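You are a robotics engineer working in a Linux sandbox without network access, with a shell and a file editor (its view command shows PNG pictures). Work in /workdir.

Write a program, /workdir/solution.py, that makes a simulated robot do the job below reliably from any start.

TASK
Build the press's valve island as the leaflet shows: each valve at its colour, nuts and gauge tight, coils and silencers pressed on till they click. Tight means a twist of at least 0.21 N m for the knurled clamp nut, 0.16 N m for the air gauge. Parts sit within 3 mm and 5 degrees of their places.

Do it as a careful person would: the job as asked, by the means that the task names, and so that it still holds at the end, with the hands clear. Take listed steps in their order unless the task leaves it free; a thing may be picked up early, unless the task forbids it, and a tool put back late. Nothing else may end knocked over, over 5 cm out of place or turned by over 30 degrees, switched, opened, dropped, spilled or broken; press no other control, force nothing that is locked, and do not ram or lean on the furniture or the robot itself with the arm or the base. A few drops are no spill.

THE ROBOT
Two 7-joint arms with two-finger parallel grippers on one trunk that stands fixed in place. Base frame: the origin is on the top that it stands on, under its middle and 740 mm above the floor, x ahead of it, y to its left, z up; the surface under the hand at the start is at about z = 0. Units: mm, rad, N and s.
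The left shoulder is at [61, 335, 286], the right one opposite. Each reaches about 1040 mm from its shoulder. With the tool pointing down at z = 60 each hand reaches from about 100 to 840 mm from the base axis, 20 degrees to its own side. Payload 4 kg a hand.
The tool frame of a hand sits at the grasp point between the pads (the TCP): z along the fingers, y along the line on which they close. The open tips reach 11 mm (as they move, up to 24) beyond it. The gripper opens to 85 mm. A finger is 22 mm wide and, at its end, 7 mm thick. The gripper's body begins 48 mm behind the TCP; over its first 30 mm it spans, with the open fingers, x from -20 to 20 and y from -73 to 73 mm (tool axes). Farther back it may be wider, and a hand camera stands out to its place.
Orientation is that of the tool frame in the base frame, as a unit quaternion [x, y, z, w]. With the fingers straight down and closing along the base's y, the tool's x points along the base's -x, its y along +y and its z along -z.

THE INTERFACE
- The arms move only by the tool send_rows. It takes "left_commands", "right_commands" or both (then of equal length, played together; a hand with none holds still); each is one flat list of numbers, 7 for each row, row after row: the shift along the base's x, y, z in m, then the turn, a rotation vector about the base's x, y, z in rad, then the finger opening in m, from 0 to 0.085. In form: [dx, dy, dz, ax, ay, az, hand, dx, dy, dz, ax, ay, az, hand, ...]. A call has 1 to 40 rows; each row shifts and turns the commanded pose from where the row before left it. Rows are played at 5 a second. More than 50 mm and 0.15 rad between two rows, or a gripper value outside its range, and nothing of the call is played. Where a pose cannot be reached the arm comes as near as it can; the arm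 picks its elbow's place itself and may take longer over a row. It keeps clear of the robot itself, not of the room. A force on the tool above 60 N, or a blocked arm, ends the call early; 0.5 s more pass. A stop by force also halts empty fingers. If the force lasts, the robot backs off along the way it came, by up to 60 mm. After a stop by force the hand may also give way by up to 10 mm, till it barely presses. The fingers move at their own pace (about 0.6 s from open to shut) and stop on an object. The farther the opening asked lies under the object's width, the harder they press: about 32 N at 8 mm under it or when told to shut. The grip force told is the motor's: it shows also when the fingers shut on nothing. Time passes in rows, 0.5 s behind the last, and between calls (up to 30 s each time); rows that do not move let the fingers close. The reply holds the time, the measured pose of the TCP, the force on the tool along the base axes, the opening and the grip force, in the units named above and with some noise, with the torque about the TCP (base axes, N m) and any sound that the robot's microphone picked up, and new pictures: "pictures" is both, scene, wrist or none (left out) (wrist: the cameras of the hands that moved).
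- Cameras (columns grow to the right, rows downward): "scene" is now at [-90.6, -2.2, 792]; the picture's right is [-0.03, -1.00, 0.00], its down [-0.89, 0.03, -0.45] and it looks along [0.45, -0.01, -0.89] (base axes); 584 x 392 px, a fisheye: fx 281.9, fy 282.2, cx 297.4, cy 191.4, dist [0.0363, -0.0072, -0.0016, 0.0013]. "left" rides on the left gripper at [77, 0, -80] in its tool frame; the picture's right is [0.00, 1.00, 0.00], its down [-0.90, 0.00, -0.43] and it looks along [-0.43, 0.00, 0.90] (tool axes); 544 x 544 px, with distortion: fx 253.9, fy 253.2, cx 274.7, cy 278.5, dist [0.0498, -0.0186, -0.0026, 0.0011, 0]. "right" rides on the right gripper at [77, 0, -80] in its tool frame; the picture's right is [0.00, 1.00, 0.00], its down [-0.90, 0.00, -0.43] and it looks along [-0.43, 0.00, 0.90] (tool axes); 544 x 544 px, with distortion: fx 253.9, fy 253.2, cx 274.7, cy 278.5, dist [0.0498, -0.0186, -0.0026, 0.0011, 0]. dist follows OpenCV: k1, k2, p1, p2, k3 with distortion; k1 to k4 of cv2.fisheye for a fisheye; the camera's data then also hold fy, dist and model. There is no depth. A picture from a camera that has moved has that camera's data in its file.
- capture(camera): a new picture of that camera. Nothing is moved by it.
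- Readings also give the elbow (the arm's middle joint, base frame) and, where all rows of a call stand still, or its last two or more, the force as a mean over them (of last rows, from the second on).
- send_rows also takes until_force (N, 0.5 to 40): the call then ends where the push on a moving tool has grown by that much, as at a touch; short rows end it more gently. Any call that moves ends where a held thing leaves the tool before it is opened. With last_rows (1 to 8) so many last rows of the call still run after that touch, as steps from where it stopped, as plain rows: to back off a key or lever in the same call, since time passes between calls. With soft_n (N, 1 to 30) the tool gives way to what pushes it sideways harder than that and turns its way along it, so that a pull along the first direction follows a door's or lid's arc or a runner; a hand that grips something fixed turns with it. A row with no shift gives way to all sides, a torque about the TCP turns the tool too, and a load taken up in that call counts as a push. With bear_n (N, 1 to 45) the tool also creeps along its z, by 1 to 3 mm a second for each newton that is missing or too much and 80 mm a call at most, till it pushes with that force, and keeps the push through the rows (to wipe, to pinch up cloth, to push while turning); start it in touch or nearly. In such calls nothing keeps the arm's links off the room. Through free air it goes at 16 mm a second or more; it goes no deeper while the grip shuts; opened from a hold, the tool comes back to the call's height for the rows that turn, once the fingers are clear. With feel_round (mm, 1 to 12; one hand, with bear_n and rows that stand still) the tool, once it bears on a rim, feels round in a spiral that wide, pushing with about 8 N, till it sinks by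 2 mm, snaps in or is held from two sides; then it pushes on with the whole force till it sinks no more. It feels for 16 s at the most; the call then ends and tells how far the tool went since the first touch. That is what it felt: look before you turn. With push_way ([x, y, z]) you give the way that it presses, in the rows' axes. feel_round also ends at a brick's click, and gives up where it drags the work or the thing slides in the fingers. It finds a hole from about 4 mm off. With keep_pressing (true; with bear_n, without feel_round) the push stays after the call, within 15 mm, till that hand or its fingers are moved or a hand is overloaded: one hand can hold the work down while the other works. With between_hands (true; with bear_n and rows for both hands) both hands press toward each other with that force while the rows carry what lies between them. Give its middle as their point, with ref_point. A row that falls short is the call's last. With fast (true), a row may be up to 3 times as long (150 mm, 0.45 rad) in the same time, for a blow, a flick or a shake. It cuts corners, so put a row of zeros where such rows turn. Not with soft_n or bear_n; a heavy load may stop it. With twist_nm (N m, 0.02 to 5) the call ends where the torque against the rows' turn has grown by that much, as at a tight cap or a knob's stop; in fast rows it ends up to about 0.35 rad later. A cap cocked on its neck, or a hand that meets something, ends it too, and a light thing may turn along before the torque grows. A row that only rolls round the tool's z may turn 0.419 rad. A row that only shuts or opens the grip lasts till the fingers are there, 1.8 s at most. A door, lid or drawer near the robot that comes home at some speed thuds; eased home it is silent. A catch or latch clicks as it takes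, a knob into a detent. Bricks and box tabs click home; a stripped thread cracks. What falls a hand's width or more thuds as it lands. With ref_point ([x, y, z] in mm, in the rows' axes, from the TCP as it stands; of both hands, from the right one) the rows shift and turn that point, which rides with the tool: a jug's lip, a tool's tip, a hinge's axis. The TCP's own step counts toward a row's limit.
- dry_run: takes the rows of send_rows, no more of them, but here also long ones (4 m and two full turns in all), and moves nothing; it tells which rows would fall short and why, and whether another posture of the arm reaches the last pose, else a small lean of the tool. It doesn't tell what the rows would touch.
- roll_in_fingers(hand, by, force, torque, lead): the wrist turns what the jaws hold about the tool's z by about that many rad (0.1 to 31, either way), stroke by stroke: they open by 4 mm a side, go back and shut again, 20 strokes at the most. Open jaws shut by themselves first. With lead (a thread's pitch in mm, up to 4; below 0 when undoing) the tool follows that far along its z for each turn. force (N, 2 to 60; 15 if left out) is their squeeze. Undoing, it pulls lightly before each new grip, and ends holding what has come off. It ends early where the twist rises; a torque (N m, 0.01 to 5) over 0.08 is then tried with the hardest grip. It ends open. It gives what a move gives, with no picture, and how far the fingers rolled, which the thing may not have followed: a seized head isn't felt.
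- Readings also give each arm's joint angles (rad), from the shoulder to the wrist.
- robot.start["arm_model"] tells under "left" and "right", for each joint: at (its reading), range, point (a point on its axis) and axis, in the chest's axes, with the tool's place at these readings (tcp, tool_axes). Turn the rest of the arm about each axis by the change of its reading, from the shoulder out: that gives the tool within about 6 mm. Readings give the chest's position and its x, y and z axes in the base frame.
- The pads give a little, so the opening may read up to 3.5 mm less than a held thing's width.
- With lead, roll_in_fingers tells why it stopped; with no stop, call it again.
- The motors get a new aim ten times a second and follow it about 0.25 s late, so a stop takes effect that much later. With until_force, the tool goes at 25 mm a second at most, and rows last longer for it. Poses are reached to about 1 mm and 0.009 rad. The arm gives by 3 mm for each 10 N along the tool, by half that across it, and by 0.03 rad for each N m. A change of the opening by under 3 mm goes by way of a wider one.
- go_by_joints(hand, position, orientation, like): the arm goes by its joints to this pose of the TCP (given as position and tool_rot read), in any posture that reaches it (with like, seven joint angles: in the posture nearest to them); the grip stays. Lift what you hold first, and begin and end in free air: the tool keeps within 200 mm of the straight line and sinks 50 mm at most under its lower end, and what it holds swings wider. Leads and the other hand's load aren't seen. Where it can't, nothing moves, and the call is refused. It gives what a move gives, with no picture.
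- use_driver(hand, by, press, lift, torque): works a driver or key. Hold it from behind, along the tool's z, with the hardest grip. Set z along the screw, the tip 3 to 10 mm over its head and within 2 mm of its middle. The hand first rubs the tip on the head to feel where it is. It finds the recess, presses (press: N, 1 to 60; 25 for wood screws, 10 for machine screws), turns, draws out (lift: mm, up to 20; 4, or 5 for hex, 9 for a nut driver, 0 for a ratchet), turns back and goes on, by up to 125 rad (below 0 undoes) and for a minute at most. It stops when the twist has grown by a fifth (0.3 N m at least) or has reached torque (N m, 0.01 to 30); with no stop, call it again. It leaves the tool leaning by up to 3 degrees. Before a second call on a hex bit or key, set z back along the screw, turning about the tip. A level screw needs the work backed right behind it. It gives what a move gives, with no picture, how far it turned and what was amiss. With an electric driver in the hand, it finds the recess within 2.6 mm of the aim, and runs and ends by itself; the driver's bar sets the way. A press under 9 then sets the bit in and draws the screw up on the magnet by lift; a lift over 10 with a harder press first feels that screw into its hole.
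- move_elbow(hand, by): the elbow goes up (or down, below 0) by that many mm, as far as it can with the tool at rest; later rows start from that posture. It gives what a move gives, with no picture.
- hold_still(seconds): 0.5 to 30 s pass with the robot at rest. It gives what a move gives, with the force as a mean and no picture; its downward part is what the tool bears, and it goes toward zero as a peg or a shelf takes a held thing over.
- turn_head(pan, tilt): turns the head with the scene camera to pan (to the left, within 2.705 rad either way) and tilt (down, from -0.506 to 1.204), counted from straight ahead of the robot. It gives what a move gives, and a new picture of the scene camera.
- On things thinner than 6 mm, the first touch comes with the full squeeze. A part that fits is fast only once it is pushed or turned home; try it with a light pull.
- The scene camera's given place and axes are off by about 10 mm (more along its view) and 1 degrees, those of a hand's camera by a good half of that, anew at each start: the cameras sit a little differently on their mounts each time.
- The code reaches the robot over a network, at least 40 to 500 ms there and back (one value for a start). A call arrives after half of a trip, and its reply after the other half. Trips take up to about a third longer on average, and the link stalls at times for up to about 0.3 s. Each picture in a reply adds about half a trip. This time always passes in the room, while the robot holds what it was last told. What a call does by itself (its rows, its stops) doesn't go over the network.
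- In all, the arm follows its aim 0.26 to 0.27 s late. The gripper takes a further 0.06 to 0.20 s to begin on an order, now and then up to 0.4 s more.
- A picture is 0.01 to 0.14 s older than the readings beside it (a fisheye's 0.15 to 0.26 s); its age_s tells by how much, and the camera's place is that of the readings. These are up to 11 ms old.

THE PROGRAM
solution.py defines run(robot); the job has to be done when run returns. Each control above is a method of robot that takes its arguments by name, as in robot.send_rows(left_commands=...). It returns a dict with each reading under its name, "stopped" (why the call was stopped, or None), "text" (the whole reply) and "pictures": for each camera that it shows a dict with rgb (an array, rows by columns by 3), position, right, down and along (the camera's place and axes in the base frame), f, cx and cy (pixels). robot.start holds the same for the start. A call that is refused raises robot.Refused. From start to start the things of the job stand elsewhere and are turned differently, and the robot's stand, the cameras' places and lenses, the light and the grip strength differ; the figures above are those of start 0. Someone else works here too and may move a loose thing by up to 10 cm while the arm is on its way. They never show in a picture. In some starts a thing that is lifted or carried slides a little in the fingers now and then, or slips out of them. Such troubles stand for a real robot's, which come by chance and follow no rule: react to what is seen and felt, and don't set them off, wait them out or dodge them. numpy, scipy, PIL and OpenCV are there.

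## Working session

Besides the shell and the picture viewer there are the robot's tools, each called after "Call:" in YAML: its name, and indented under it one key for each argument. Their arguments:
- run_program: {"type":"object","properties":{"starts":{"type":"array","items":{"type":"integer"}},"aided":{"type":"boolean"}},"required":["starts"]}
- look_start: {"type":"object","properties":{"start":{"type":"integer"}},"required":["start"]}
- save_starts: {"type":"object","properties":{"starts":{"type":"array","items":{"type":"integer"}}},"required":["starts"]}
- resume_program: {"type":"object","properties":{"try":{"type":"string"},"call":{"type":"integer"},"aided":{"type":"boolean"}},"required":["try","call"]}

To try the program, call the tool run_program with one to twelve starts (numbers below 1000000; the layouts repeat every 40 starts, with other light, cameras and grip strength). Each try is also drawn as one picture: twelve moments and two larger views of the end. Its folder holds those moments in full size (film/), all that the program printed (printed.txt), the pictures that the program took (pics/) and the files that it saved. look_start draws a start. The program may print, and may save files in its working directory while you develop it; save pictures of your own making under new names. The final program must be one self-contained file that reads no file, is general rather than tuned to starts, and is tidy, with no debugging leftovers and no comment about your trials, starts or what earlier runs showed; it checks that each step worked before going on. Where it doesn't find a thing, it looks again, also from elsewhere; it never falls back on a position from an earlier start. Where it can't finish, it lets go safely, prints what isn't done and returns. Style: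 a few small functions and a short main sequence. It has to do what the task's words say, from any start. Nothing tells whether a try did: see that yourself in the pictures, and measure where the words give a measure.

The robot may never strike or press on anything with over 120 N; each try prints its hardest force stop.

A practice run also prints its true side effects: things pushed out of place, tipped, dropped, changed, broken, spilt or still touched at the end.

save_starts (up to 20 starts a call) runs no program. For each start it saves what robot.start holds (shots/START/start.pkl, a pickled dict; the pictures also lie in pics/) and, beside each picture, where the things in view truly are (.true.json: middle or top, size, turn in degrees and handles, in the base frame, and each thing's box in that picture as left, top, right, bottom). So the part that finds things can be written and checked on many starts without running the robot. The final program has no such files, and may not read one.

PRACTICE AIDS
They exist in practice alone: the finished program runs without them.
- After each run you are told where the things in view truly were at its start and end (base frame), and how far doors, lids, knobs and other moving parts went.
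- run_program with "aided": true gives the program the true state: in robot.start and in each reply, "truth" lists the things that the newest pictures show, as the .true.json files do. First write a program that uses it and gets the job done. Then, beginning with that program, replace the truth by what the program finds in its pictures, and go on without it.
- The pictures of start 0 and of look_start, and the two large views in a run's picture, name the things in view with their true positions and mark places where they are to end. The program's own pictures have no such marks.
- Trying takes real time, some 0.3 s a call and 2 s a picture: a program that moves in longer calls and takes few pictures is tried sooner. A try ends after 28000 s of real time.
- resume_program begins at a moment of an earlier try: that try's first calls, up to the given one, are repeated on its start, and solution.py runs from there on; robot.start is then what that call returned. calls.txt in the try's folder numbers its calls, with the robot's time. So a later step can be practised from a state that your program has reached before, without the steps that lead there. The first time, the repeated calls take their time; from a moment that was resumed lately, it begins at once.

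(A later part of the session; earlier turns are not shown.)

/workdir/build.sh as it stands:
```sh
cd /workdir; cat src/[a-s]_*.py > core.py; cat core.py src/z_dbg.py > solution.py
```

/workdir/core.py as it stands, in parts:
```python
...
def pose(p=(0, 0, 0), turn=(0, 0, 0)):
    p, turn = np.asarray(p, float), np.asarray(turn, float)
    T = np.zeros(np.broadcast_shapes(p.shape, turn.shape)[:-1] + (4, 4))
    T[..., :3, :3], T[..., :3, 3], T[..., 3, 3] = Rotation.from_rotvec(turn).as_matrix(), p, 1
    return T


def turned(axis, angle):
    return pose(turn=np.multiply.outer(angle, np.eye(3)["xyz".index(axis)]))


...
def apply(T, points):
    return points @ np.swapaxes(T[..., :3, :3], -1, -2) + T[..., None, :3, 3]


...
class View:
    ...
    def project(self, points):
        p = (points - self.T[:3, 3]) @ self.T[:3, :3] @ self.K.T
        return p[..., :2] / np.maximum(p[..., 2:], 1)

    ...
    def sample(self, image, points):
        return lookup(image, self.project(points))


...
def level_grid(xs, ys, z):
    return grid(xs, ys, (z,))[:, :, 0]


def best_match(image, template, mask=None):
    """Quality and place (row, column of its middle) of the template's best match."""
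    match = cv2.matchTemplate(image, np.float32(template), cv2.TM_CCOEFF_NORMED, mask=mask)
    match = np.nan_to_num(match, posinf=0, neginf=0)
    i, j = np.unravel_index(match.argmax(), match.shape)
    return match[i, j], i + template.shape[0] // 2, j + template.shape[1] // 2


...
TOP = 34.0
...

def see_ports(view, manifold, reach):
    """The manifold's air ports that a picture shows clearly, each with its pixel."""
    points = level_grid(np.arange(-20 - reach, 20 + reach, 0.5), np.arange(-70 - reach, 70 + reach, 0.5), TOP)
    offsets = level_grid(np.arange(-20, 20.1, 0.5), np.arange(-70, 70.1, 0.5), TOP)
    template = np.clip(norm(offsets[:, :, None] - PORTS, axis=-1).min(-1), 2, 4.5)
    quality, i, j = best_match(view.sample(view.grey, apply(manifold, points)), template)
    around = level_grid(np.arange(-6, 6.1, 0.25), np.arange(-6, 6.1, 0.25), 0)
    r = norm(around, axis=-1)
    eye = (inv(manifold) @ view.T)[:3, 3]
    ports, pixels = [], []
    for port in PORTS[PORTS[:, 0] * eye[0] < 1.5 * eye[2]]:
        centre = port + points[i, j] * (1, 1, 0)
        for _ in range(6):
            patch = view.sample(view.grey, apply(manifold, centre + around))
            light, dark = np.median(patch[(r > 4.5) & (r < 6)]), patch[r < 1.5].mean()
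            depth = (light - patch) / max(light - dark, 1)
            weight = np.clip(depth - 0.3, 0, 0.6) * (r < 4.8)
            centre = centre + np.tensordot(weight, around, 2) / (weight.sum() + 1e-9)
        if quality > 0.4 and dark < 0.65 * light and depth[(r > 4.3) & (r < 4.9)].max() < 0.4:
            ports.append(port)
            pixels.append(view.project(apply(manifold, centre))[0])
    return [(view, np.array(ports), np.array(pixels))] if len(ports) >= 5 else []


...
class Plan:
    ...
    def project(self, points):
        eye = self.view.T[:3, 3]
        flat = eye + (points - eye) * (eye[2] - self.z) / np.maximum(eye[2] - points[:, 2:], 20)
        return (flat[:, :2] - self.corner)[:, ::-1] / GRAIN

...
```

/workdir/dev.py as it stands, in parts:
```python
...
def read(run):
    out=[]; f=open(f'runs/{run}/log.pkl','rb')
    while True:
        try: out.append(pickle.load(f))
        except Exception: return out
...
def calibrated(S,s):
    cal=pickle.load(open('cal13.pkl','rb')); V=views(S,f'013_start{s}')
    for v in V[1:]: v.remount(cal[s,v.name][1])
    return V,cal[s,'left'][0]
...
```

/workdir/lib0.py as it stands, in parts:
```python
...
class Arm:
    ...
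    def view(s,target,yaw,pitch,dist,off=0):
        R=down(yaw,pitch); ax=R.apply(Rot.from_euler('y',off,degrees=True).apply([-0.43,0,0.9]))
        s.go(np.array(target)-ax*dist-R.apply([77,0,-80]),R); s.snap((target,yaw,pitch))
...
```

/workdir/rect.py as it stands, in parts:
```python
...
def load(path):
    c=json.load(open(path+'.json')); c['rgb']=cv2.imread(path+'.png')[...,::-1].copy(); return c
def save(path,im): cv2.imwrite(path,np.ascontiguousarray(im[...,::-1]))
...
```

```bash
cd /workdir && cat old_t_cal.py src/z_dbg.py dev.py t13.py t12.py
```

```text
CAMERA = np.array([77.0, 0, -80])
UPPER_ARM, FOREARM, HAND_LENGTH = 421.0, 314.0, 309.0
TOP = 34.0
PORTS = grid((-10, 0, 10), (-60, -20, 20, 60), (TOP,)).reshape(-1, 3)


class View:
    """A picture and the place of the camera that took it."""

    def __init__(self, picture, hand=None, gap=85.0, mount=np.zeros(6)):
        self.lens, self.rgb, self.hand, self.gap = picture, picture["rgb"], hand, gap
        self.nominal = pose(picture["position"] if hand is None else apply(hand, CAMERA)[0])
        axes = np.array([picture["right"], picture["down"], picture["along"]]).T
        self.nominal[:3, :3] = Rotation.from_matrix(axes).as_matrix()
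        self.remount(mount)

    def remount(self, mount):
        self.T = self.nominal @ pose(mount[:3], mount[3:])
        return self

    def project(self, points):
        x, y, z = np.moveaxis((points - self.T[:3, 3]) @ self.T[:3, :3], -1, 0)
        k = self.lens["dist"]
        if self.lens["model"] == "fisheye":
            r = np.hypot(x, y) + 1e-9
            angle = np.arctan2(r, z)
            scale = angle * np.polyval([*k[::-1], 1], angle ** 2) / r
            u, v = x * scale, y * scale
        else:
            x, y = x / np.maximum(z, 1), y / np.maximum(z, 1)
            r2 = np.minimum(x * x + y * y, 3)
            scale = 1 + r2 * (k[0] + r2 * k[1])
            u = x * scale + 2 * k[2] * x * y + k[3] * (r2 + 2 * x * x)
            v = y * scale + 2 * k[3] * x * y + k[2] * (r2 + 2 * y * y)
        return np.stack([self.lens["cx"] + self.lens["f"] * u, self.lens["cy"] + self.lens["fy"] * v], -1)

    def sample(self, image, points):
        uv = self.project(points).astype(np.float32)
        return cv2.remap(image, uv[..., 0], uv[..., 1], cv2.INTER_LINEAR)

    def brightness(self, points):
        return self.sample(self.rgb.mean(2, dtype=np.float32), points)


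class Arm:
    def __init__(self, robot, name):
        self.robot, self.name, self.side = robot, name, 1 if name == "left" else -1
        self.shoulder = np.array([60, 330 * self.side, 286.0])
        self.mount, self.opening = np.zeros(6), 85.0
        self.note(robot.start)

    def note(self, reply):
        self.reply, self.gap = reply, reply[self.name + "_finger_gap"]
        self.T = pose(reply[self.name + "_position"], Rotation.from_quat(reply[self.name + "_tool_rot"]).as_rotvec())
        return reply

    def commands(self, steps):
        rows = np.c_[np.array(steps) * [1e-3, 1e-3, 1e-3, 1, 1, 1], np.full(len(steps), self.opening / 1000)]
        return {self.name + "_commands": rows.ravel().tolist()}

    def send(self, steps, **options):
        return self.note(self.robot.send_rows(**self.commands(steps), **options))

    def joints(self, T):
        """Joint angles for these poses with the elbow up (signs of the left arm)."""
        wrist = T[..., :3, 3] - HAND_LENGTH * T[..., :3, 2] - self.shoulder
        d = np.clip(norm(wrist, axis=-1), 120, UPPER_ARM + FOREARM - 0.1)
        azimuth = np.arctan2(wrist[..., 1], wrist[..., 0])
        lift = (np.arctan2(np.hypot(wrist[..., 0], wrist[..., 1]), wrist[..., 2])
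                - np.arccos((UPPER_ARM ** 2 + d * d - FOREARM ** 2) / (2 * UPPER_ARM * d)))
        elbow = pi - np.arccos((UPPER_ARM ** 2 + FOREARM ** 2 - d * d) / (2 * UPPER_ARM * FOREARM))
        M = turned("y", -lift - elbow) @ turned("z", -azimuth) @ T
        return np.stack([-azimuth, lift, 0 * lift, elbow, np.arctan2(M[..., 1, 2], M[..., 0, 2]),
                         np.arccos(np.clip(M[..., 2, 2], -1, 1)), np.arctan2(-M[..., 2, 1], M[..., 2, 0])], -1)

    def polar(self, T):
        """The wrist's distance and bearing from the shoulder, the height, the lean and the roll of a pose."""
        wrist = T[:3, 3] - HAND_LENGTH * T[:3, 2] - self.shoulder
        azimuth = np.arctan2(wrist[1], wrist[0])
        local = turned("z", -azimuth) @ T
        axis = np.cross((0, 0, -1), local[:3, 2])
        lean = axis * np.arccos(np.clip(-T[2, 2], -1, 1)) / (norm(axis) + 1e-9)
        level = pose(turn=-lean) @ local
        q7 = self.joints(T)[6]
        roll = q7 + wrap(np.arctan2(-level[1, 0], level[0, 0]) - q7)
        return np.array([np.hypot(*wrist[:2]), azimuth, T[2, 3], lean[0], lean[1], roll])

    def from_polar(self, c):
        T = turned("z", c[1]) @ pose((c[0], 0, 0), (c[3], c[4], 0)) @ turned("z", pi - c[5]) @ DOWN
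        T[:3, 3] += self.shoulder + HAND_LENGTH * T[:3, 2]
        T[2, 3] = c[2]
        return T

    def path(self, goal):
        """Poses from here to the goal, swinging about the shoulder and rolling within the wrist's range."""
        a, b = self.polar(self.T), self.polar(goal)
        q7 = self.side * self.reply[self.name + "_joint angles"][6]
        a[5] = q7 + wrap(a[5] - q7)
        n = 1
        while True:
            poses = [self.from_polar(c) for c in np.linspace(a, b, n + 1)]
            steps = np.array([step(*pair) for pair in zip(poses, poses[1:])])
            load = max(norm(steps[:, :3], axis=1).max() / 49, norm(steps[:, 3:], axis=1).max() / 0.148)
            if load <= 1:
                return poses, steps
            n = int(np.ceil(n * load))

    def travel(self, goal):
        steps = self.path(goal)[1]
        for k in range(0, len(steps), 40):
            self.send(steps[k:k + 40])

    def reset(self, goal):
        like = self.joints(goal) * np.resize([self.side, 1], 7)
        self.note(self.robot.go_by_joints(hand=self.name, position=goal[:3, 3].tolist(), like=like.tolist(),
                                          orientation=Rotation.from_matrix(goal[:3, :3]).as_quat().tolist()))

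    def look(self):
        reply = self.send(np.zeros((2, 6)), pictures="wrist")
        return View(reply["pictures"][self.name], self.T, self.gap, self.mount)

    def over(self, radius, bearing, height, roll=0.0):
        return self.from_polar([radius, radians(bearing) * self.side, height, 0, 0, radians(roll) * self.side])

    def viewpoint(self, target, distance, roll, lean=0.0, ray=(-0.15, 0)):
        azimuth = np.arctan2(*(target - self.shoulder)[1::-1])
        T = turned("z", azimuth + pi - radians(roll)) @ DOWN @ turned("y", radians(lean))
        T[:3, 3] = target - T[:3, :3] @ (CAMERA + distance * np.array([*ray, 1]))
        return T


def locate_manifold(view):
    """Rough pose of the manifold: the bright top face on the dark table."""
    points = grid(np.arange(20, 620, 4), np.arange(-600, 600, 4), (TOP,))[:, :, 0]
    image = np.log(view.brightness(points) + 5)
    offsets = grid(np.arange(-120, 121, 4), np.arange(-224, 225, 4), (0,))[:, :, 0]
    fits = []
    for angle in radians(np.arange(-30, 31, 2)):
        outside = (abs(offsets @ turned("z", angle)[:3, :2]) - (44.5, 179)).max(-1)
        match = cv2.matchTemplate(image, np.float32(outside < 0), cv2.TM_CCOEFF_NORMED, mask=np.float32(outside < 22))
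        match = np.nan_to_num(match, posinf=0, neginf=0)
        i, j = np.unravel_index(match.argmax(), match.shape)
        fits.append((match[i, j], *points[i + 30, j + 56, :2], angle))
    quality, x, y, angle = max(fits)
    return pose((x, y, 0), (0, 0, angle)) if quality > 0.6 else None


def run(robot):
    arms = [Arm(robot, n) for n in ("left", "right")]
    for arm in arms:
        try:
            arm.reset(arm.over(340, 70, 340, -90))
        except robot.Refused as e:
            print("refused", e)
    M = locate_manifold(View(robot.turn_head(pan=0.0, tilt=1.15)["pictures"]["scene"]))
    print(M[:3, 3])
    for arm in arms:
        for bearing in (110, 65, 20, -25, -70):
            arm.travel(arm.over(380, bearing, 330, -90))
            arm.look()
        for distance, roll, lean, ray in [(190, -100, 0, (-.3, .4)), (180, -40, -20, (.1, -.3)), (300, 0, 0, (-.15, 0)),
                                          (280, 45, 15, (-.3, -.55)), (190, 110, 0, (-.15, .1))]:
            T = arm.viewpoint(M[:3, 3] + (0, 0, TOP), distance, roll * arm.side, lean, ray)
            arm.travel(T)
            arm.look()
            print("want", T[:3, 3].round(), arm.joints(T).round(2))
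        arm.travel(arm.over(340, 70, 340, 0))


# ================================================================ development only
import pickle as _pickle, time as _time, traceback as _tb
_run = run
class _Proxy:
    def __init__(s, robot):
        s._r, s.start, s.Refused, s._f, s.n, s.t0 = robot, robot.start, robot.Refused, open('log.pkl', 'wb'), 0, _time.time()
        s._put(dict(call='start', kw={}, r={k: v for k, v in robot.start.items() if k != 'pictures'}))
        s.last = robot.start; s.npic = 0
    def _put(s, d):
        _pickle.dump(d, s._f); s._f.flush()
    def __getattr__(s, name):
        def f(**kw):
            try: r = getattr(s._r, name)(**kw)
            except s.Refused as e:
                print('   REFUSED', name, str(e)[:300]); raise
            s.n += 1
            s._put(dict(call=name, kw=kw, r=r, n=s.n))
            if r.get('truth'): s.truth = r['truth']
            h = kw.get('hand') or ('left' if 'left_commands' in kw else 'right')
            extra = [l[:170] for l in r['text'].split('\n') if l and not l.startswith(('t:', 'stopped', 'left_', 'right_', 'chest', 'head p', 'pictures', 'left joints', 'right joints'))]
            if h + '_position' in r:
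                s.last = r
                opts = {k: v for k, v in kw.items() if 'commands' not in k and k not in ('hand', 'position', 'orientation', 'like', 'pictures')}
                print('   #%d %.1f %s %s n%d %s p%s F%s g%.1f q%s %s %s%s' % (s.n, r['t'], h[0], name[:4], len(kw.get(h + '_commands', [])) // 7, opts or '', r[h + '_position'], r[h + '_force'], r[h + '_finger_gap'],
                      np.round(r[h + '_joint angles'], 1).tolist(), (r['stopped'] or '')[-110:], extra or '', ' PIC%d' % s.npic if r.get('pictures') else ''), flush=True)
                s.npic += bool(r.get('pictures'))
            elif 'short' in r['text']: print('   #%d dry' % s.n, r['text'][:260].replace('\n', ' | '))
            return r
        return f
def run(robot):
    global PROXY
    PROXY = p = _Proxy(robot)
    try: _run(p)
    except Exception: _tb.print_exc(); print(_tb.format_exc())
    print('real time %.0f s, cpu %.0f s' % (_time.time() - p.t0, _time.process_time()), _time.strftime('%H:%M:%S', _time.gmtime(p.t0)))
import pickle, numpy as np, cv2, sys
from rect import grid as mont, save
def read(run):
    out=[]; f=open(f'runs/{run}/log.pkl','rb')
    while True:
        try: out.append(pickle.load(f))
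        except Exception: return out
def pics(run):
    "list of (hand, reply) for the replies with pictures"
    return [(list(l['r']['pictures'])[0],l['r']) for l in read(run) if l['r'].get('pictures')]
def views(S,run):
    from scipy.spatial.transform import Rotation
    V=[]
    for h,r in pics(run):
        if h=='scene': v=S.View(r['pictures'][h])
        else: v=S.View(r['pictures'][h],S.pose(r[h+'_position'],Rotation.from_quat(r[h+'_tool_rot']).as_rotvec()),r[h+'_finger_gap'])
        v.name=h; v.truth=r.get('truth'); v.reply=r; V.append(v)
    return V
if __name__=='__main__':
    P=pics(sys.argv[1]); cols=int(sys.argv[2]); sc=float(sys.argv[3]); ims=[]
    for i in map(int,sys.argv[4:]):
        h,r=P[i]; im=r['pictures'][h]['rgb']; im=im if h=='scene' else im[::-1,::-1]
        im=cv2.resize(im,None,fx=sc,fy=sc,interpolation=cv2.INTER_AREA); cv2.putText(im,str(i),(4,16),0,.6,(255,255,0),2); ims.append(im)
    save('pics/m.png',mont(ims,cols))
def calibrated(S,s):
    cal=pickle.load(open('cal13.pkl','rb')); V=views(S,f'013_start{s}')
    for v in V[1:]: v.remount(cal[s,v.name][1])
    return V,cal[s,'left'][0]
def alltruth(V,s=None):
    seen={}
    from lst import things
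    for t in (things(s) if s is not None else [])+[t for v in V for t in v.truth or []]: seen[t['name'],tuple(t['centre'])]=t
    return list(seen.values())
def planeview(v,o,u,w,ur,wr,res,tick=10):
    a=np.arange(ur[0],ur[1],res); b=np.arange(wr[1],wr[0],-res); A,B=np.meshgrid(a,b)
    P=np.array(o,float)+A[...,None]*np.array(u,float)+B[...,None]*np.array(w,float)
    im=np.clip(v.sample(v.rgb,P),0,255).astype(np.uint8)
    for t in range(int(np.ceil(ur[0]/tick))*tick,int(ur[1]),tick):
        x=int((t-ur[0])/res); cv2.putText(im,str(t),(x-8,im.shape[0]-4),0,.33,(255,255,0))
        for s in range(int(np.ceil(wr[0]/tick))*tick,int(wr[1]),tick): cv2.circle(im,(x,int((wr[1]-s)/res)),1,(255,0,255),-1)
    for t in range(int(np.ceil(wr[0]/tick))*tick,int(wr[1]),tick): cv2.putText(im,str(t),(0,int((wr[1]-t)/res)+4),0,.33,(255,255,0))
    return im
import core as S, numpy as np, pickle, time, sys
from dev import *
from t12 import draw
np.set_printoptions(suppress=True,linewidth=200)
s=int(sys.argv[1]); V,M=calibrated(S,s); TR=alltruth(V,s); ims=[]
def match(t):
    m=min(TR,key=lambda u:np.linalg.norm(np.array(u['centre'])-t.middle)); return m,t.middle-m['centre']
for i in map(int,sys.argv[2:]):
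    v=V[i]; t0=time.time(); S.read_colours(v,M,[S.Thing(S.MANIFOLD,M)]); t1=time.time()
    P=S.Plan(v,v.T[:3,3],420,v.free); F=P.things(S.PARTS+[S.RACK]); print('view',i,round(t1-t0,2),round(time.time()-t1,2))
    im=np.clip(v.rgb,0,255).astype(np.uint8)
    for t in F:
        m,d=match(t); ok=t.kind.name.split()[-1] in m['name'] and np.linalg.norm(d)<10
        yaw=np.degrees(np.arctan2(t.T[1,0],t.T[0,0]))
        print('  ' if ok else ' !',t.kind.name,t.middle.round(),'q%.2f g%.0f s%.2f'%(t.quality,t.gain,t.shown),'up' if t.upright else 'TILT',d.round(1) if ok else m['name'],'dyaw %.1f'%((yaw-m['yaw']+180)%360-180) if t.kind.folds<3 else '')
        draw(im,v,t.kind.solids,t.T)
    c=v.colours.clip(0,1); pal=np.array([[255,220,0],[255,0,0],[0,255,0],[0,0,255],[-90,-90,-90],[160,160,160]])
    ims+=[im[::-1,::-1],np.clip(90+c[...,:6]@pal-40*~v.free[...,None],0,255).astype(np.uint8)[::-1,::-1]]
save('pics/m.png',mont(ims,4))
import core as S, numpy as np, pickle
from dev import *
print([(k.name,len(k.skin),len(list(k.rests()))) for k in S.PARTS+[S.RACK,S.LEAFLET,S.MANIFOLD]])
def draw(im,v,solids,T,col=(255,0,255),sc=1):
    for s in solids:
        h=cv2.convexHull(np.int32(16*(sc*(v.project(S.apply(T,s.corners))+.5)-.5))); cv2.polylines(im,[h],True,col,1,cv2.LINE_AA,4)
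def oldviews(run):
    out=[]
    for l in pickle.load(open(f'runs/{run}_start0/log.pkl','rb')):
        v=S.View(l['cam']); v.hand=S.pose(l['p'],l['R'].as_rotvec()); v.gap=l['gap']; v.truth=l.get('truth'); v.tag=l['tag']; out.append(v)
    return out
if __name__=='__main__':
    ims=[]
    V,M=calibrated(S,11); W=oldviews('012'); X=oldviews('010')
    for v,M in [(V[9],M),(V[16],M)]+[(v,S.pose((275,-100,0))) for v in (W[1],W[9],X[0],X[5])]:
        im=np.clip(v.rgb,0,255).astype(np.uint8); draw(im,v,S.finger_solids(v.gap),v.hand); draw(im,v,S.MANIFOLD.solids,M,(0,255,0)); ims.append(im[::-1,::-1])
    save('pics/m.png',mont(ims,3))
```

View /workdir/start0/pics/000_scene.png

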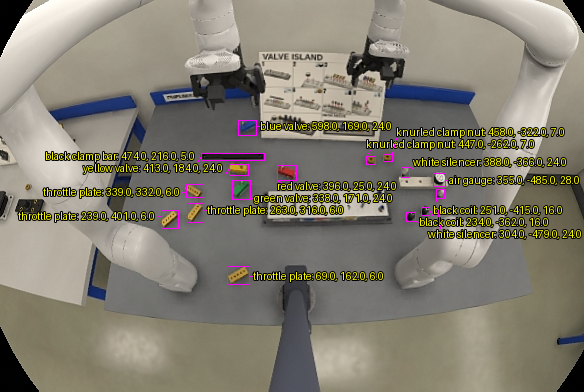

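```bash
cd /workdir && python3 dev.py 013_start9 4 0.7 0 1 2 3 4 5 6 8 11 12 13 14 && cat lst.py rect.py
```

```text
import json,sys
def things(s):
    seen={}
    for c in ['scene','left','right']:
        d=json.load(open(f'shots/{s}/pics/000_{c}.true.json'))
        for t in d['things']:
            k=(t['name'],tuple(t.get('centre',t.get('top',[]))))
            seen.setdefault(k,t)
    return [seen[k] for k in sorted(seen)]
if __name__=='__main__':
  for s in map(int,sys.argv[1:]):
    print(s,' '.join('%s(%d,%d%s)'%(''.join(w[:2] for w in t['name'].split()[:2]),t['centre'][0],t['centre'][1],(',T%d'%t['tilt'] if t['tilt'] else '')) for t in things(s)))
import numpy as np, cv2, pickle, json
def project(cam, P):
    P=np.asarray(P,float); d=P-np.array(cam['position'])
    x=d@np.array(cam['right']); y=d@np.array(cam['down']); z=d@np.array(cam['along'])
    k=cam['dist']
    if cam['model']=='fisheye':
        r=np.hypot(x,y); th=np.arctan2(r,z); t2=th*th
        s=th*(1+t2*(k[0]+t2*(k[1]+t2*(k[2]+t2*k[3]))))/np.maximum(r,1e-9)
        a,b=x*s,y*s
    else:
        z=np.maximum(z,1e-3); x=x/z;y=y/z;r2=np.minimum(x*x+y*y,3.0); s=1+r2*(k[0]+r2*k[1])
        a=x*s+2*k[2]*x*y+k[3]*(r2+2*x*x); b=y*s+k[2]*(r2+2*y*y)+2*k[3]*x*y
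    return np.stack([cam['cx']+cam['f']*a,cam['cy']+cam['fy']*b],-1)
def top(cam,z,x0,x1,y0,y1,res):
    xs=np.arange(x1,x0,-res); ys=np.arange(y1,y0,-res)
    X,Y=np.meshgrid(xs,ys,indexing='ij')
    uv=project(cam,np.stack([X,Y,np.full_like(X,z,dtype=float)],-1)).astype(np.float32)
    return cv2.remap(cam['rgb'],uv[...,0],uv[...,1],cv2.INTER_CUBIC)
def load(path):
    c=json.load(open(path+'.json')); c['rgb']=cv2.imread(path+'.png')[...,::-1].copy(); return c
def save(path,im): cv2.imwrite(path,np.ascontiguousarray(im[...,::-1]))
def grid(ims,cols):
    h=max(i.shape[0] for i in ims);w=max(i.shape[1] for i in ims)
    W=np.zeros((h*((len(ims)+cols-1)//cols),w*cols,3),np.uint8)
    for k,i in enumerate(ims):
        if i.ndim==2: i=np.dstack([i]*3)
        W[h*(k//cols):h*(k//cols)+i.shape[0],w*(k%cols):w*(k%cols)+i.shape[1]]=i
    return W
def plane(cam,o,u,v,ur,vr,res,tick=10):
    """picture of the plane o+a*u+b*v (a to the right, b up) with ticks"""
    a=np.arange(ur[0],ur[1],res); b=np.arange(vr[1],vr[0],-res)
    A,B=np.meshgrid(a,b)
    P=np.array(o,float)+A[...,None]*np.array(u,float)+B[...,None]*np.array(v,float)
    uv=project(cam,P).astype(np.float32)
    im=cv2.remap(np.ascontiguousarray(cam['rgb']),uv[...,0],uv[...,1],cv2.INTER_CUBIC)
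    im=(255*(im/255.)**0.7).astype(np.uint8)
    for t in range(int(np.ceil(ur[0]/tick))*tick,int(ur[1]),tick):
        x=int((t-ur[0])/res); cv2.putText(im,str(t),(x-8,im.shape[0]-4),0,.4,(255,255,0))
        for s in range(int(np.ceil(vr[0]/tick))*tick,int(vr[1]),tick): cv2.circle(im,(x,int((vr[1]-s)/res)),1,(255,0,255),-1)
    for t in range(int(np.ceil(vr[0]/tick))*tick,int(vr[1]),tick): cv2.putText(im,str(t),(0,int((vr[1]-t)/res)+4),0,.4,(255,255,0))
    return im
def facing(cam,p,ur,vr,res,tick=10):
    d=np.array([p[0],p[1],0.])-cam['position']; u=np.array([d[1],-d[0],0]); u/=np.linalg.norm(u)
    return plane(cam,[p[0],p[1],0],u,[0,0,1],ur,vr,res,tick)
```

View /workdir/pics/m.png

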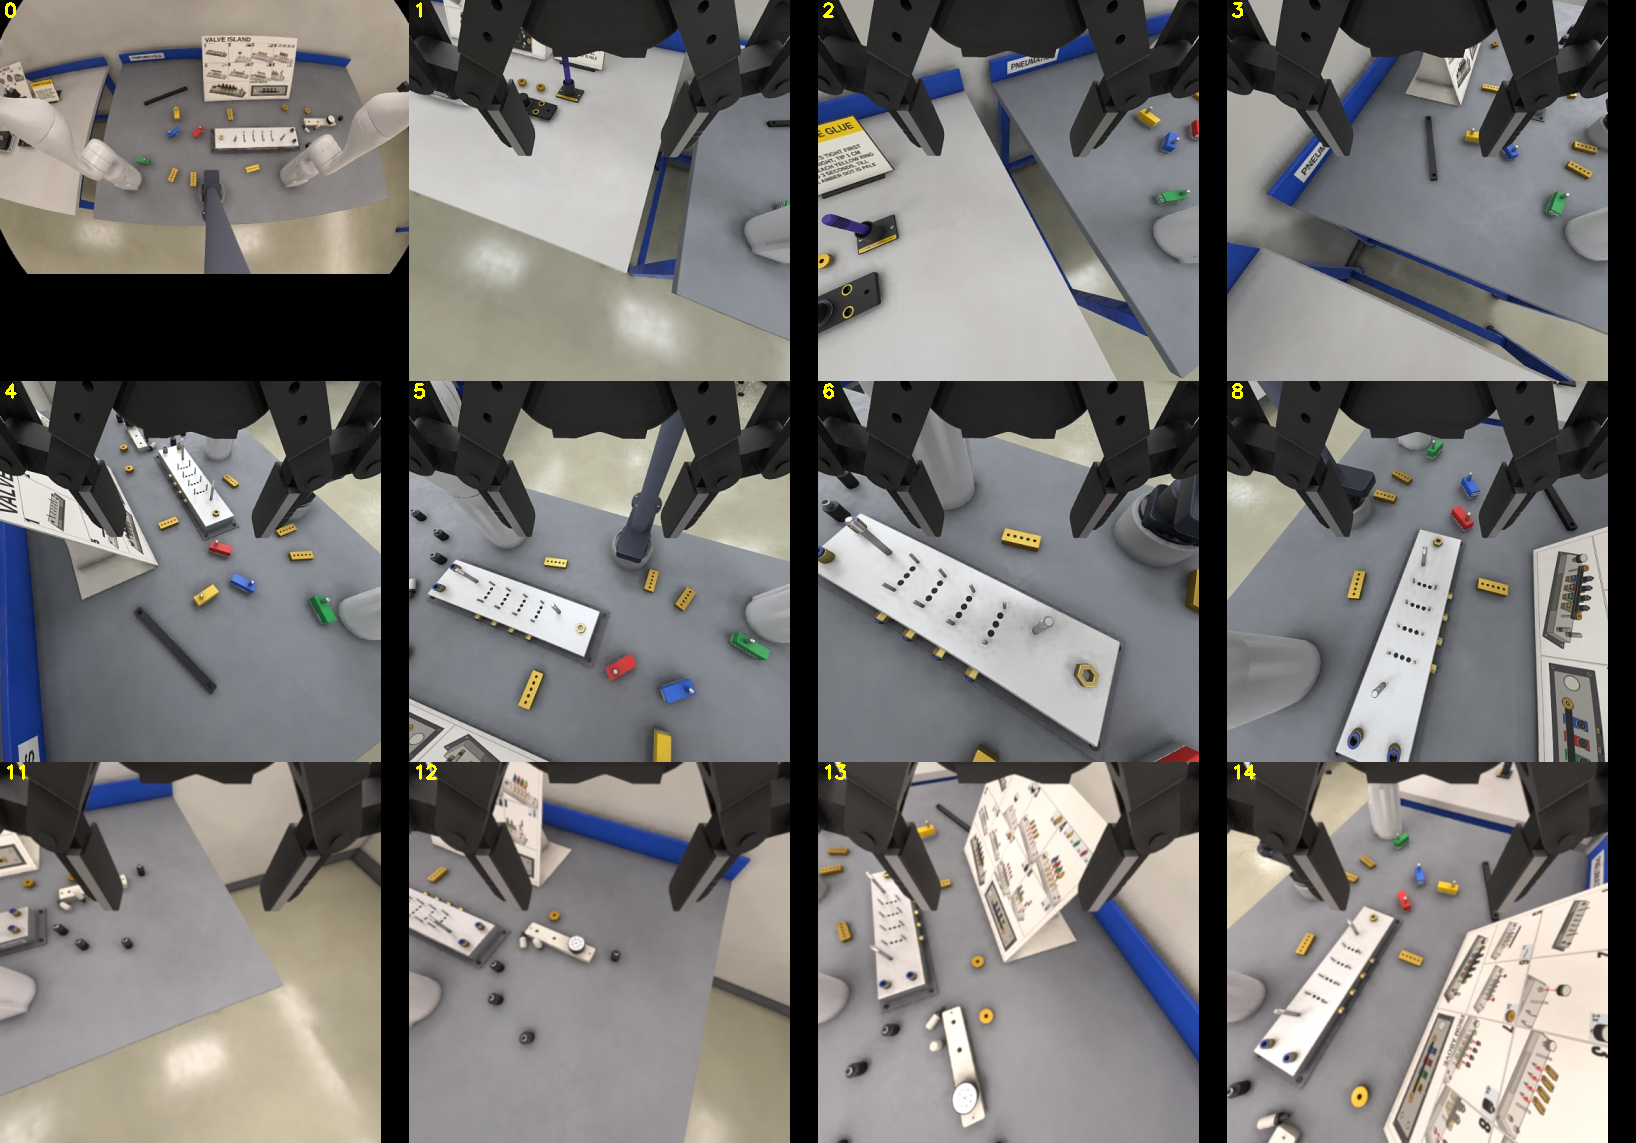

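```bash
cd /workdir && ls runs && cat lib1.py | head -80; tail -c 5000 runs/012_start0/printed.txt
```

```text
002_start1
004_start0
005_start0
006_start0
007_start0
008_start0
009_start0
010_start0
011_start0
012_start0
013_start10
013_start11
013_start19
013_start2
013_start21
013_start3
013_start8
013_start9
import numpy as np, cv2, json, pickle
from scipy.spatial.transform import Rotation as Rot
DOWN = Rot.from_quat([0,1,0,0])
CAL={'right':[-8.0,-6.6,1.0,-8e-4,7.6e-3,-1.1e-2],'left':[-2.86,2.3,-4.4,5.4e-3,-6.1e-3,1e-2]}
LOG=[]
def wrap(a): return (a+np.pi)%(2*np.pi)-np.pi
def down(yaw=0., pitch=0.):
    return Rot.from_euler('z',yaw,degrees=True)*Rot.from_euler('y',-pitch,degrees=True)*DOWN
def tip(g): return np.sqrt(57.15**2-(g/2-4.9)**2)-32
class Arm:
    def __init__(s, robot, name):
        s.robot, s.name = robot, name; s.side=1 if name=='left' else -1; s.S=np.array([60,330*s.side,286.])
        s.take(robot.start); s.gap=min(85,s.r[name+'_finger_gap'])
    def take(s,r):
        s.r=r; s.p = np.array(r[s.name+'_position'],float); s.R = Rot.from_quat(r[s.name+'_tool_rot']); s.q=np.array(r[s.name+'_joint angles']); return r
    def show(s,tag=''):
        r=s.r;n=s.name
        print(tag,r['t'],r[n+'_position'],np.round((s.R*DOWN.inv()).as_euler('xyz',degrees=True),1).tolist(),'F',r[n+'_force'],'gap',r[n+'_finger_gap'],(r['stopped'] or '')[27:70],[l[:90] for l in r['text'].split('\n') if not l.startswith(('t:','stopped','left_','right_','chest','head p','pictures','left joints','right joints'))])
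    def send(s,rows,**kw):
        return s.take(s.robot.send_rows(**{s.name+'_commands':[float(x) for d,w in rows for x in [*(np.array(d)/1000),*w,s.gap/1000]]}, **kw))
    def rows(s,d=(0,0,0),w=(0,0,0),n=1,still=0,gap=None,**kw):
        if gap is not None: s.gap=gap
        return s.send([(np.array(d)/n,np.array(w)/n)]*n+[((0,0,0),(0,0,0))]*still,**kw)
    def polar(s,p,R):
        z=R.apply([0,0,1]); ax=np.cross([0,0,-1],z); n=np.linalg.norm(ax); lean=ax/max(n,1e-9)*np.arctan2(n,-z[2])
        yaw=(Rot.from_rotvec(-lean)*R*DOWN.inv()).as_rotvec()[2]
        w=p-309*z-s.S; az=np.arctan2(w[1],w[0])
        return np.array([np.hypot(w[0],w[1]),az,p[2],*Rot.from_euler('z',-az).apply(lean)[:2],wrap(yaw-az-np.pi)])
    def cart(s,c):
        R=Rot.from_euler('z',c[1])*Rot.from_rotvec([c[3],c[4],0])*Rot.from_euler('z',c[5]+np.pi)*DOWN
        p=s.S+c[0]*np.array([np.cos(c[1]),np.sin(c[1]),0])+309*R.apply([0,0,1]); p[2]=c[2]
        return p,R
    def travel(s,p,R,gap=None):
        if gap is not None: s.gap=gap
        a,b=s.polar(s.p,s.R),s.polar(np.array(p,float),R); a[5]=-s.side*s.q[6]+wrap(a[5]+s.side*s.q[6])
        for n in range(1,100):
            P=[s.cart(a+(b-a)*k/n) for k in range(n+1)]
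            rows=[(v[0]-u[0],(v[1]*u[1].inv()).as_rotvec()) for u,v in zip(P,P[1:])]
            if all(np.linalg.norm(d)<48 and np.linalg.norm(w)<.145 for d,w in rows): break
        for k in range(0,n,40): s.send(rows[k:k+40])
        pass
        s.go(p,R,first=1)
    def go(s, p=None, R=None, gap=None, step=45., tol=3, first=0, **kw):
        p = s.p if p is None else np.array(p,float); R = s.R if R is None else R
        for k in range(first,6):
            d = p-s.p; w = (R*s.R.inv()).as_rotvec()
            if k and np.linalg.norm(d)<tol and np.linalg.norm(w)<tol*0.012: break
            n = max(1,int(np.ceil(max(np.linalg.norm(d)/step, np.linalg.norm(w)/0.14))))
            g=0.7 if np.linalg.norm(d)<2.5 else 1
            s.rows(d*g,w*g,n,still=1,gap=gap,**kw)
            if s.r['stopped']: s.show('STOP'); break
        if np.linalg.norm(p-s.p)>5: s.show('SHORT'); raise RuntimeError
        return s.r
    def snap(s,tag=''):
        r=s.rows(n=2,pictures='wrist'); c=dict(r['pictures'][s.name]); x=np.array(CAL[s.name])
        A=Rot.from_matrix(np.array([c['right'],c['down'],c['along']]).T).as_matrix(); B=A@Rot.from_rotvec(x[3:]).as_matrix()
        c.update(position=s.p+s.R.apply([77,0,-80])+A@x[:3],right=B[:,0],down=B[:,1],along=B[:,2])
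        LOG.append(dict(tag=tag,hand=s.name,cam=c,p=s.p,R=s.R,gap=r[s.name+'_finger_gap'],truth=r.get('truth'),r={k:v for k,v in r.items() if k!='pictures'}))
        pickle.dump(LOG,open('log.pkl','wb'))
def truth(a,name,near):
    a.snap('find'); T=[t for t in a.r['truth'] if name in t['name']]
    t=min(T,key=lambda t:np.hypot(*(np.array(t['centre'][:2])-near))); print('truth',t['name'],t['centre'],t['yaw'],t['tilt']); return t
def pick(a,x,y,ztip,yaw,w,opening=14):
    z=ztip+tip(w)
    a.travel([x,y,170],down(yaw),gap=w+opening); a.go([x,y,z+70]); a.snap('pre'); a.go([x,y,z],tol=1.0); a.rows(gap=max(0,w-10),n=4); a.show('grip')
    a.go([a.p[0],a.p[1],170]); a.snap('held')
def put(a,x,y,zseat,rise,yaw,w,force=8):
    a.travel([x,y,170],down(yaw)); a.go([x,y,zseat+rise+4],tol=0.7); a.snap('above'); a.show('above (seat %.1f)'%zseat)
    a.rows([0,0,-rise-8],n=int(rise/2+4),until_force=4); a.show('touch')
    if a.p[2]>zseat+1:
        a.rows(n=3,bear_n=force,feel_round=3); a.show('feel')
    if a.p[2]>zseat+1:
        a.rows(n=8,bear_n=force,soft_n=2); a.show('bear')
    a.rows(gap=w+10,n=3); a.go([a.p[0],a.p[1],170]); a.snap('end')
grip 172.1 [473.4, 215.2, 26.1] [0.2, -0.2, 89.0] F [0.7, -0.3, -0.4] gap 18.2  []
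above (seat 102.5) 182.2 [260.9, -100.3, 127.3] [0.2, 0.2, 90.1] F [0.5, 0.0, -0.6] gap 18.2  []
touch 184.0 [260.0, -100.0, 121.8] [0.2, 0.0, 90.0] F [-0.4, -1.0, -0.6] gap 18.2 ): the force on the tool changed by as much []
feel 204.2 [260.4, -100.1, 102.0] [-0.3, 0.7, 92.4] F [-0.6, -2.0, 6.3] gap 18.2  ['the left tool went since the first touch: [-0.3, -1.4, -1.0]']
truth knurled clamp nut [447.0, -262.0, 7.0] 178.0 0
grip 228.2 [446.7, -262.9, 27.3] [-0.1, 0.0, -130.1] F [0.9, -0.4, -0.2] gap 27.6  []
above 239.8 [261.4, -200.6, 127.4] [-0.0, -0.1, -129.8] F [-0.4, 0.1, -1.4] gap 27.6  []
touch 241.6 [260.5, -200.6, 118.7] [-0.2, -0.2, -129.8] F [1.3, -0.8, 1.4] gap 27.6 d): the force on the tool changed by as muc []
feel 249.1 [260.1, -200.5, 117.5] [1.3, 1.4, -131.9] F [0.2, 1.1, 0.1] gap 27.0 d): it sank and bears again, or is held fro ['the right tool went since the first touch: [-0.3, 0.4, -1.1]']
roll 318.4 [260.7, -199.8, 112.7] [1.1, -1.1, -51.9] F [0.3, 0.0, 0.3] gap 40.5  ['fingers rolled: 17.453', 'strokes: 6']
roll 379.0 [260.9, -200.0, 110.1] [1.2, -1.3, -52.1] F [-0.4, -0.7, 0.8] gap 40.5  ['fingers rolled: 12.566', 'strokes: 5']
roll 430.8 [260.8, -199.9, 108.5] [-1.4, 0.2, 99.4] F [0.1, 0.0, -0.5] gap 41.1  to the torque asked for ['fingers rolled: 7.4', 'strokes: 5']
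truth white silencer [388.0, -366.0, 24.0] 134.0 0
grip 448.2 [388.8, -365.6, 53.8] [0.2, -0.4, -90.4] F [-0.3, -0.2, 0.2] gap 15.4  []
above (seat 91.1) 459.7 [300.0, -258.0, 107.4] [0.0, 0.1, -130.1] F [-0.2, -0.3, -0.5] gap 15.4  []
touch 462.5 [300.2, -258.0, 90.1] [0.0, 0.1, -130.2] F [0.8, 2.3, 1.2] gap 15.4 nd): the force on the tool changed by as mu ['heard: snap']
feel 469.2 [299.9, -257.7, 89.9] [0.9, 0.2, -129.6] F [1.4, -0.1, 0.1] gap 15.4 d): it sank and bears again, or is held fro ['the right tool went since the first touch: [-0.4, 0.4, -0.2]']
bear 15 471.0 [299.9, -257.7, 89.8] [0.9, 0.2, -129.6] F [-1.0, -0.5, 14.6] gap 15.4  []
bear 22 472.8 [299.9, -257.7, 89.6] [0.8, 0.3, -129.6] F [-2.4, -0.2, 21.0] gap 15.4  []
bear 30 474.6 [300.3, -257.2, 84.2] [0.8, 0.3, -129.6] F [-1.4, 0.2, 25.0] gap 15.4  []
pull 475.6 [300.3, -257.2, 83.9] [0.7, 0.3, -129.6] F [0.8, -0.1, -0.1] gap 15.4 d): the force on the tool changed by as muc []
truth black coil [251.0, -415.0, 16.0] -66.0 0
```

```bash
cd /workdir && python3 -c "
import pickle
s=pickle.load(open('shots/0/start.pkl','rb'))
print(s.keys())
for j in s['arm_model']['left']['joints'] if isinstance(s['arm_model']['left'],dict) and 'joints' in s['arm_model']['left'] else [s['arm_model']['left']]: print(j)
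import json
d=json.load(open('shots/11/pics/000_scene.true.json')); print(d.keys()); print(d['things'][0]); print([t for t in d['things'] if t['tilt']])
"; grep -n "left the tool" -B3 runs/01[012]_start0/printed.txt | cut -c1-260
```

```text
dict_keys(['stopped', 'text', 't', 'left_position', 'left_tool_rot', 'left_force', 'left_torque', 'left_finger_gap', 'left_grip_force', 'left_joint angles', 'left_elbow', 'right_position', 'right_tool_rot', 'right_force', 'right_torque', 'right_finger_gap', 'right_grip_force', 'right_joint angles', 'right_elbow', 'chest position', 'chest axes', 'head pan, tilt', 'pictures', 'arm_model'])
{'at': [0.20525, 0.12531, -0.45274, 1.53833, 0.05498, 1.49069, 2.48186], 'range': [[-3.05433, 3.05433], [-2.19911, 2.19911], [-3.05433, 3.05433], [0.03491, 2.53073], [-3.05433, 3.05433], [-2.04204, 2.04204], [-3.05433, 3.05433]], 'point': [[60.0, 330.0, -128.3], [61.1, 335.3, 0.0], [88.1, 336.1, 208.8], [110.0, 325.7, 417.8], [270.4, 193.4, 401.5], [353.7, 128.6, 393.0], [353.6, 128.5, 225.6]], 'axis': [[0.0, 0.0, -1.0], [0.2037, 0.979, 0.0], [0.1224, -0.0255, 0.9922], [0.6081, 0.792, -0.0547], [0.7879, -0.6106, -0.0801], [0.6125, 0.7905, 0.0], [-0.0001, 0.0001, -1.0]], 'slides': [False, False, False, False, False, False, False], 'tcp': [353.6, 128.5, 83.5], 'tool_axes': [[-1.0, -0.0004, 0.0001], [-0.0004, 1.0, 0.0001], [-0.0001, 0.0001, -1.0]]}
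dict_keys(['time_s', 'things'])
{'name': 'throttle plate', 'centre': [190.0, 301.0, 6.0], 'size': [22.0, 56.0, 12.0], 'yaw': 22.0, 'tilt': 0, 'foot_top_z': [0.0, 12.0], 'box': [198, 216, 217, 228]}
[]
runs/010_start0/printed.txt-29-bear 129.5 [274.5, -78.8, 80.6] [-0.1, 0.6, 89.7] F [-0.6, 1.4, 7.9] gap 55.8  []
runs/010_start0/printed.txt-30-travel [ 4.2941e+02 -2.7000e-01  1.7000e+02  0.0000e+00  0.0000e+00 -1.3400e+00] [ 0.084  0.44  -0.251  1.78   0.127  0.937  1.22 ]
runs/010_start0/printed.txt-31-grip 144.7 [474.2, 215.9, 26.9] [-0.0, 0.2, 88.4] F [-0.7, 0.0, -0.6] gap 18.1  []
runs/010_start0/printed.txt:32:STOP 146.6 [474.4, 215.4, 168.9] [-0.1, 0.1, 88.4] F [-0.6, -0.8, 0.0] gap 8.7 ): the held thing left the tool; the comman []
--
runs/011_start0/printed.txt-1-grip 158.2 [474.4, 214.9, 26.4] [0.4, -0.4, 88.9] F [-0.1, -0.1, 0.0] gap 18.2  []
runs/011_start0/printed.txt:2:up 160.3 [473.9, 214.4, 55.0] [0.4, -0.4, 88.9] F [0.0, -0.5, 0.2] gap 0.2 ): the held thing left the tool; the comman []
--
runs/011_start0/printed.txt-9-feel 238.9 [262.4, -202.6, 58.2] [-0.1, 0.2, -130.1] F [1.0, 3.9, 6.8] gap 17.9  ['the right tool went since the first touch: [1.3, -1.7, 0.1]']
runs/011_start0/printed.txt-10-roll 251.3 [258.7, -202.0, 58.4] [-0.2, -0.2, -141.7] F [0.9, -0.1, 0.0] gap 14.7  to the torque asked for ['fingers rolled: 0.227', 'strokes: 2']
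runs/011_start0/printed.txt-11-grip 262.1 [388.8, -366.2, 53.8] [-0.1, 0.1, -90.0] F [0.4, 0.0, -0.4] gap 15.2  []
runs/011_start0/printed.txt:12:STOP 273.6 [297.5, -258.8, 186.2] [-0.2, 0.4, -130.5] F [-0.3, -0.8, 0.0] gap 5.6 d): the held thing left the tool; the comma []
runs/011_start0/printed.txt:13:SHORT 273.6 [297.5, -258.8, 186.2] [-0.2, 0.4, -130.5] F [-0.3, -0.8, 0.0] gap 5.6 d): the held thing left the tool; the comma []
```

```bash
cd /workdir && python3 - <<'E'
import re
s=open('src/c_cal.py').read()
a=s.index('def locate_manifold'); b=s.index('def see_ports')
s=s[:a]+'''def locate_bright(view, z, near, shape, rim):
    """Pose of a bright, level rectangle on the dark table, within the bounds near (x from, to, y from, to).

    shape: its bounds in its own frame; rim: the bounds of what is compared."""
    def within(bounds, points):
        return np.float32(((points > bounds[::2]) & (points < bounds[1::2])).all(-1))

    half = np.ceil(np.abs(rim)[[0, 2]] / 3 + (rim[3] / 6, 4)) * 3
    points = level_grid(*(np.arange(near[2 * k] - half[k], near[2 * k + 1] + half[k], 3) for k in (0, 1)), z)
    image = np.log(view.sample(view.grey, points).clip(0) + 5)
    offsets = level_grid(*(np.arange(-h, h + 1, 3) for h in half), 0)
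    fits = []
    for angle in radians(np.arange(-24, 24.1, 1)):
        local = offsets @ turned("z", angle)[:3, :2]
        fits.append((*best_match(image, within(shape, local), within(rim, local)), angle))
    quality, i, j, angle = max(fits)
    return pose((*points[i, j, :2], 0), (0, 0, angle)) if quality > 0.6 else None


def locate_manifold(view):
    return locate_bright(view, TOP, (120, 500, -380, 380), (-44.5, 44.5, -179, 179), (-66, 66, -200, 200))


def locate_leaflet(view, manifold):
    """Pose of the standing leaflet, by the lower edge of its front."""
    near = np.repeat(manifold[:2, 3], 2) + (150, 400, -300, 300)
    return locate_bright(view, 0, near, (0, 20, -210, 210), (-18, 18, -240, 240))


'''+s[b:]
open('src/c_cal.py','w').write(s)
E
sh build.sh; cat > t14.py <<'E'
import core as S, numpy as np, pickle, time, sys
from dev import *
np.set_printoptions(suppress=True,linewidth=200)
def show(T): return None if T is None else (T[0,3].round(0).item(),T[1,3].round(0).item(),round(np.degrees(np.arctan2(T[1,0],T[0,0])).item(),1))
ims=[]
for s in (2,3,8,9,10,11,19,21):
    V,M=calibrated(S,s); t0=time.time(); m=S.locate_manifold(V[0]); t1=time.time(); l=S.locate_leaflet(V[0],m); t2=time.time()
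    L=M@np.linalg.inv(m)@l; L2=l.copy(); L2[:3,3]+=M[:3,3]-m[:3,3]
    print(s,show(M),show(m),show(L),show(L2),'%.1f %.1f'%(t1-t0,t2-t1))
    for i in (4,8,14,18):
        v=V[i]; im=np.clip(v.rgb,0,255).astype(np.uint8)
        for T,c in((L,(255,0,255)),(L2,(0,255,0))):
            p=v.project(S.apply(T,np.array([[135,-210,265],[0,-210,0],[0,210,0],[135,210,265.]]))); cv2.polylines(im,[np.int32(p*16)],False,c,1,cv2.LINE_AA,4)
        if i in(4,14): ims.append(cv2.resize(im[::-1,::-1],None,fx=.75,fy=.75,interpolation=cv2.INTER_AREA))
save('pics/m.png',mont(ims,4))
E
python3 t14.py
```

```text
2 (275.0, 0.0, -0.0) (270.0, -2.0, 1.0) (559.0, -65.0, -2.0) (560.0, -60.0, -1.0) 0.9 0.9
3 (275.0, -0.0, -0.1) (282.0, 4.0, 1.0) (542.0, -17.0, 1.9) (542.0, -12.0, 3.0) 1.1 0.8
8 (225.0, -100.0, 0.0) (228.0, -89.0, 1.0) (515.0, -180.0, 2.0) (516.0, -175.0, 3.0) 1.3 1.1
9 (225.0, -200.0, -0.0) (228.0, -209.0, 1.0) (441.0, -198.0, 3.0) (441.0, -194.0, 4.0) 1.1 1.0
10 (225.0, -200.0, 0.0) (234.0, -200.0, -1.0) (491.0, -135.0, -9.0) (492.0, -140.0, -10.0) 0.9 0.7
11 (275.0, 50.0, -0.1) (279.0, 49.0, -1.0) (565.0, 91.0, 1.9) (566.0, 86.0, 1.0) 1.2 1.0
19 (225.0, 200.0, -0.1) (225.0, 190.0, -1.0) (495.0, 193.0, -5.1) (495.0, 188.0, -6.0) 1.2 1.0
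21 (275.0, 150.0, 0.0) (246.0, 130.0, 0.0) (509.0, 213.0, 7.0) (509.0, 213.0, 7.0) 1.1 0.8
```

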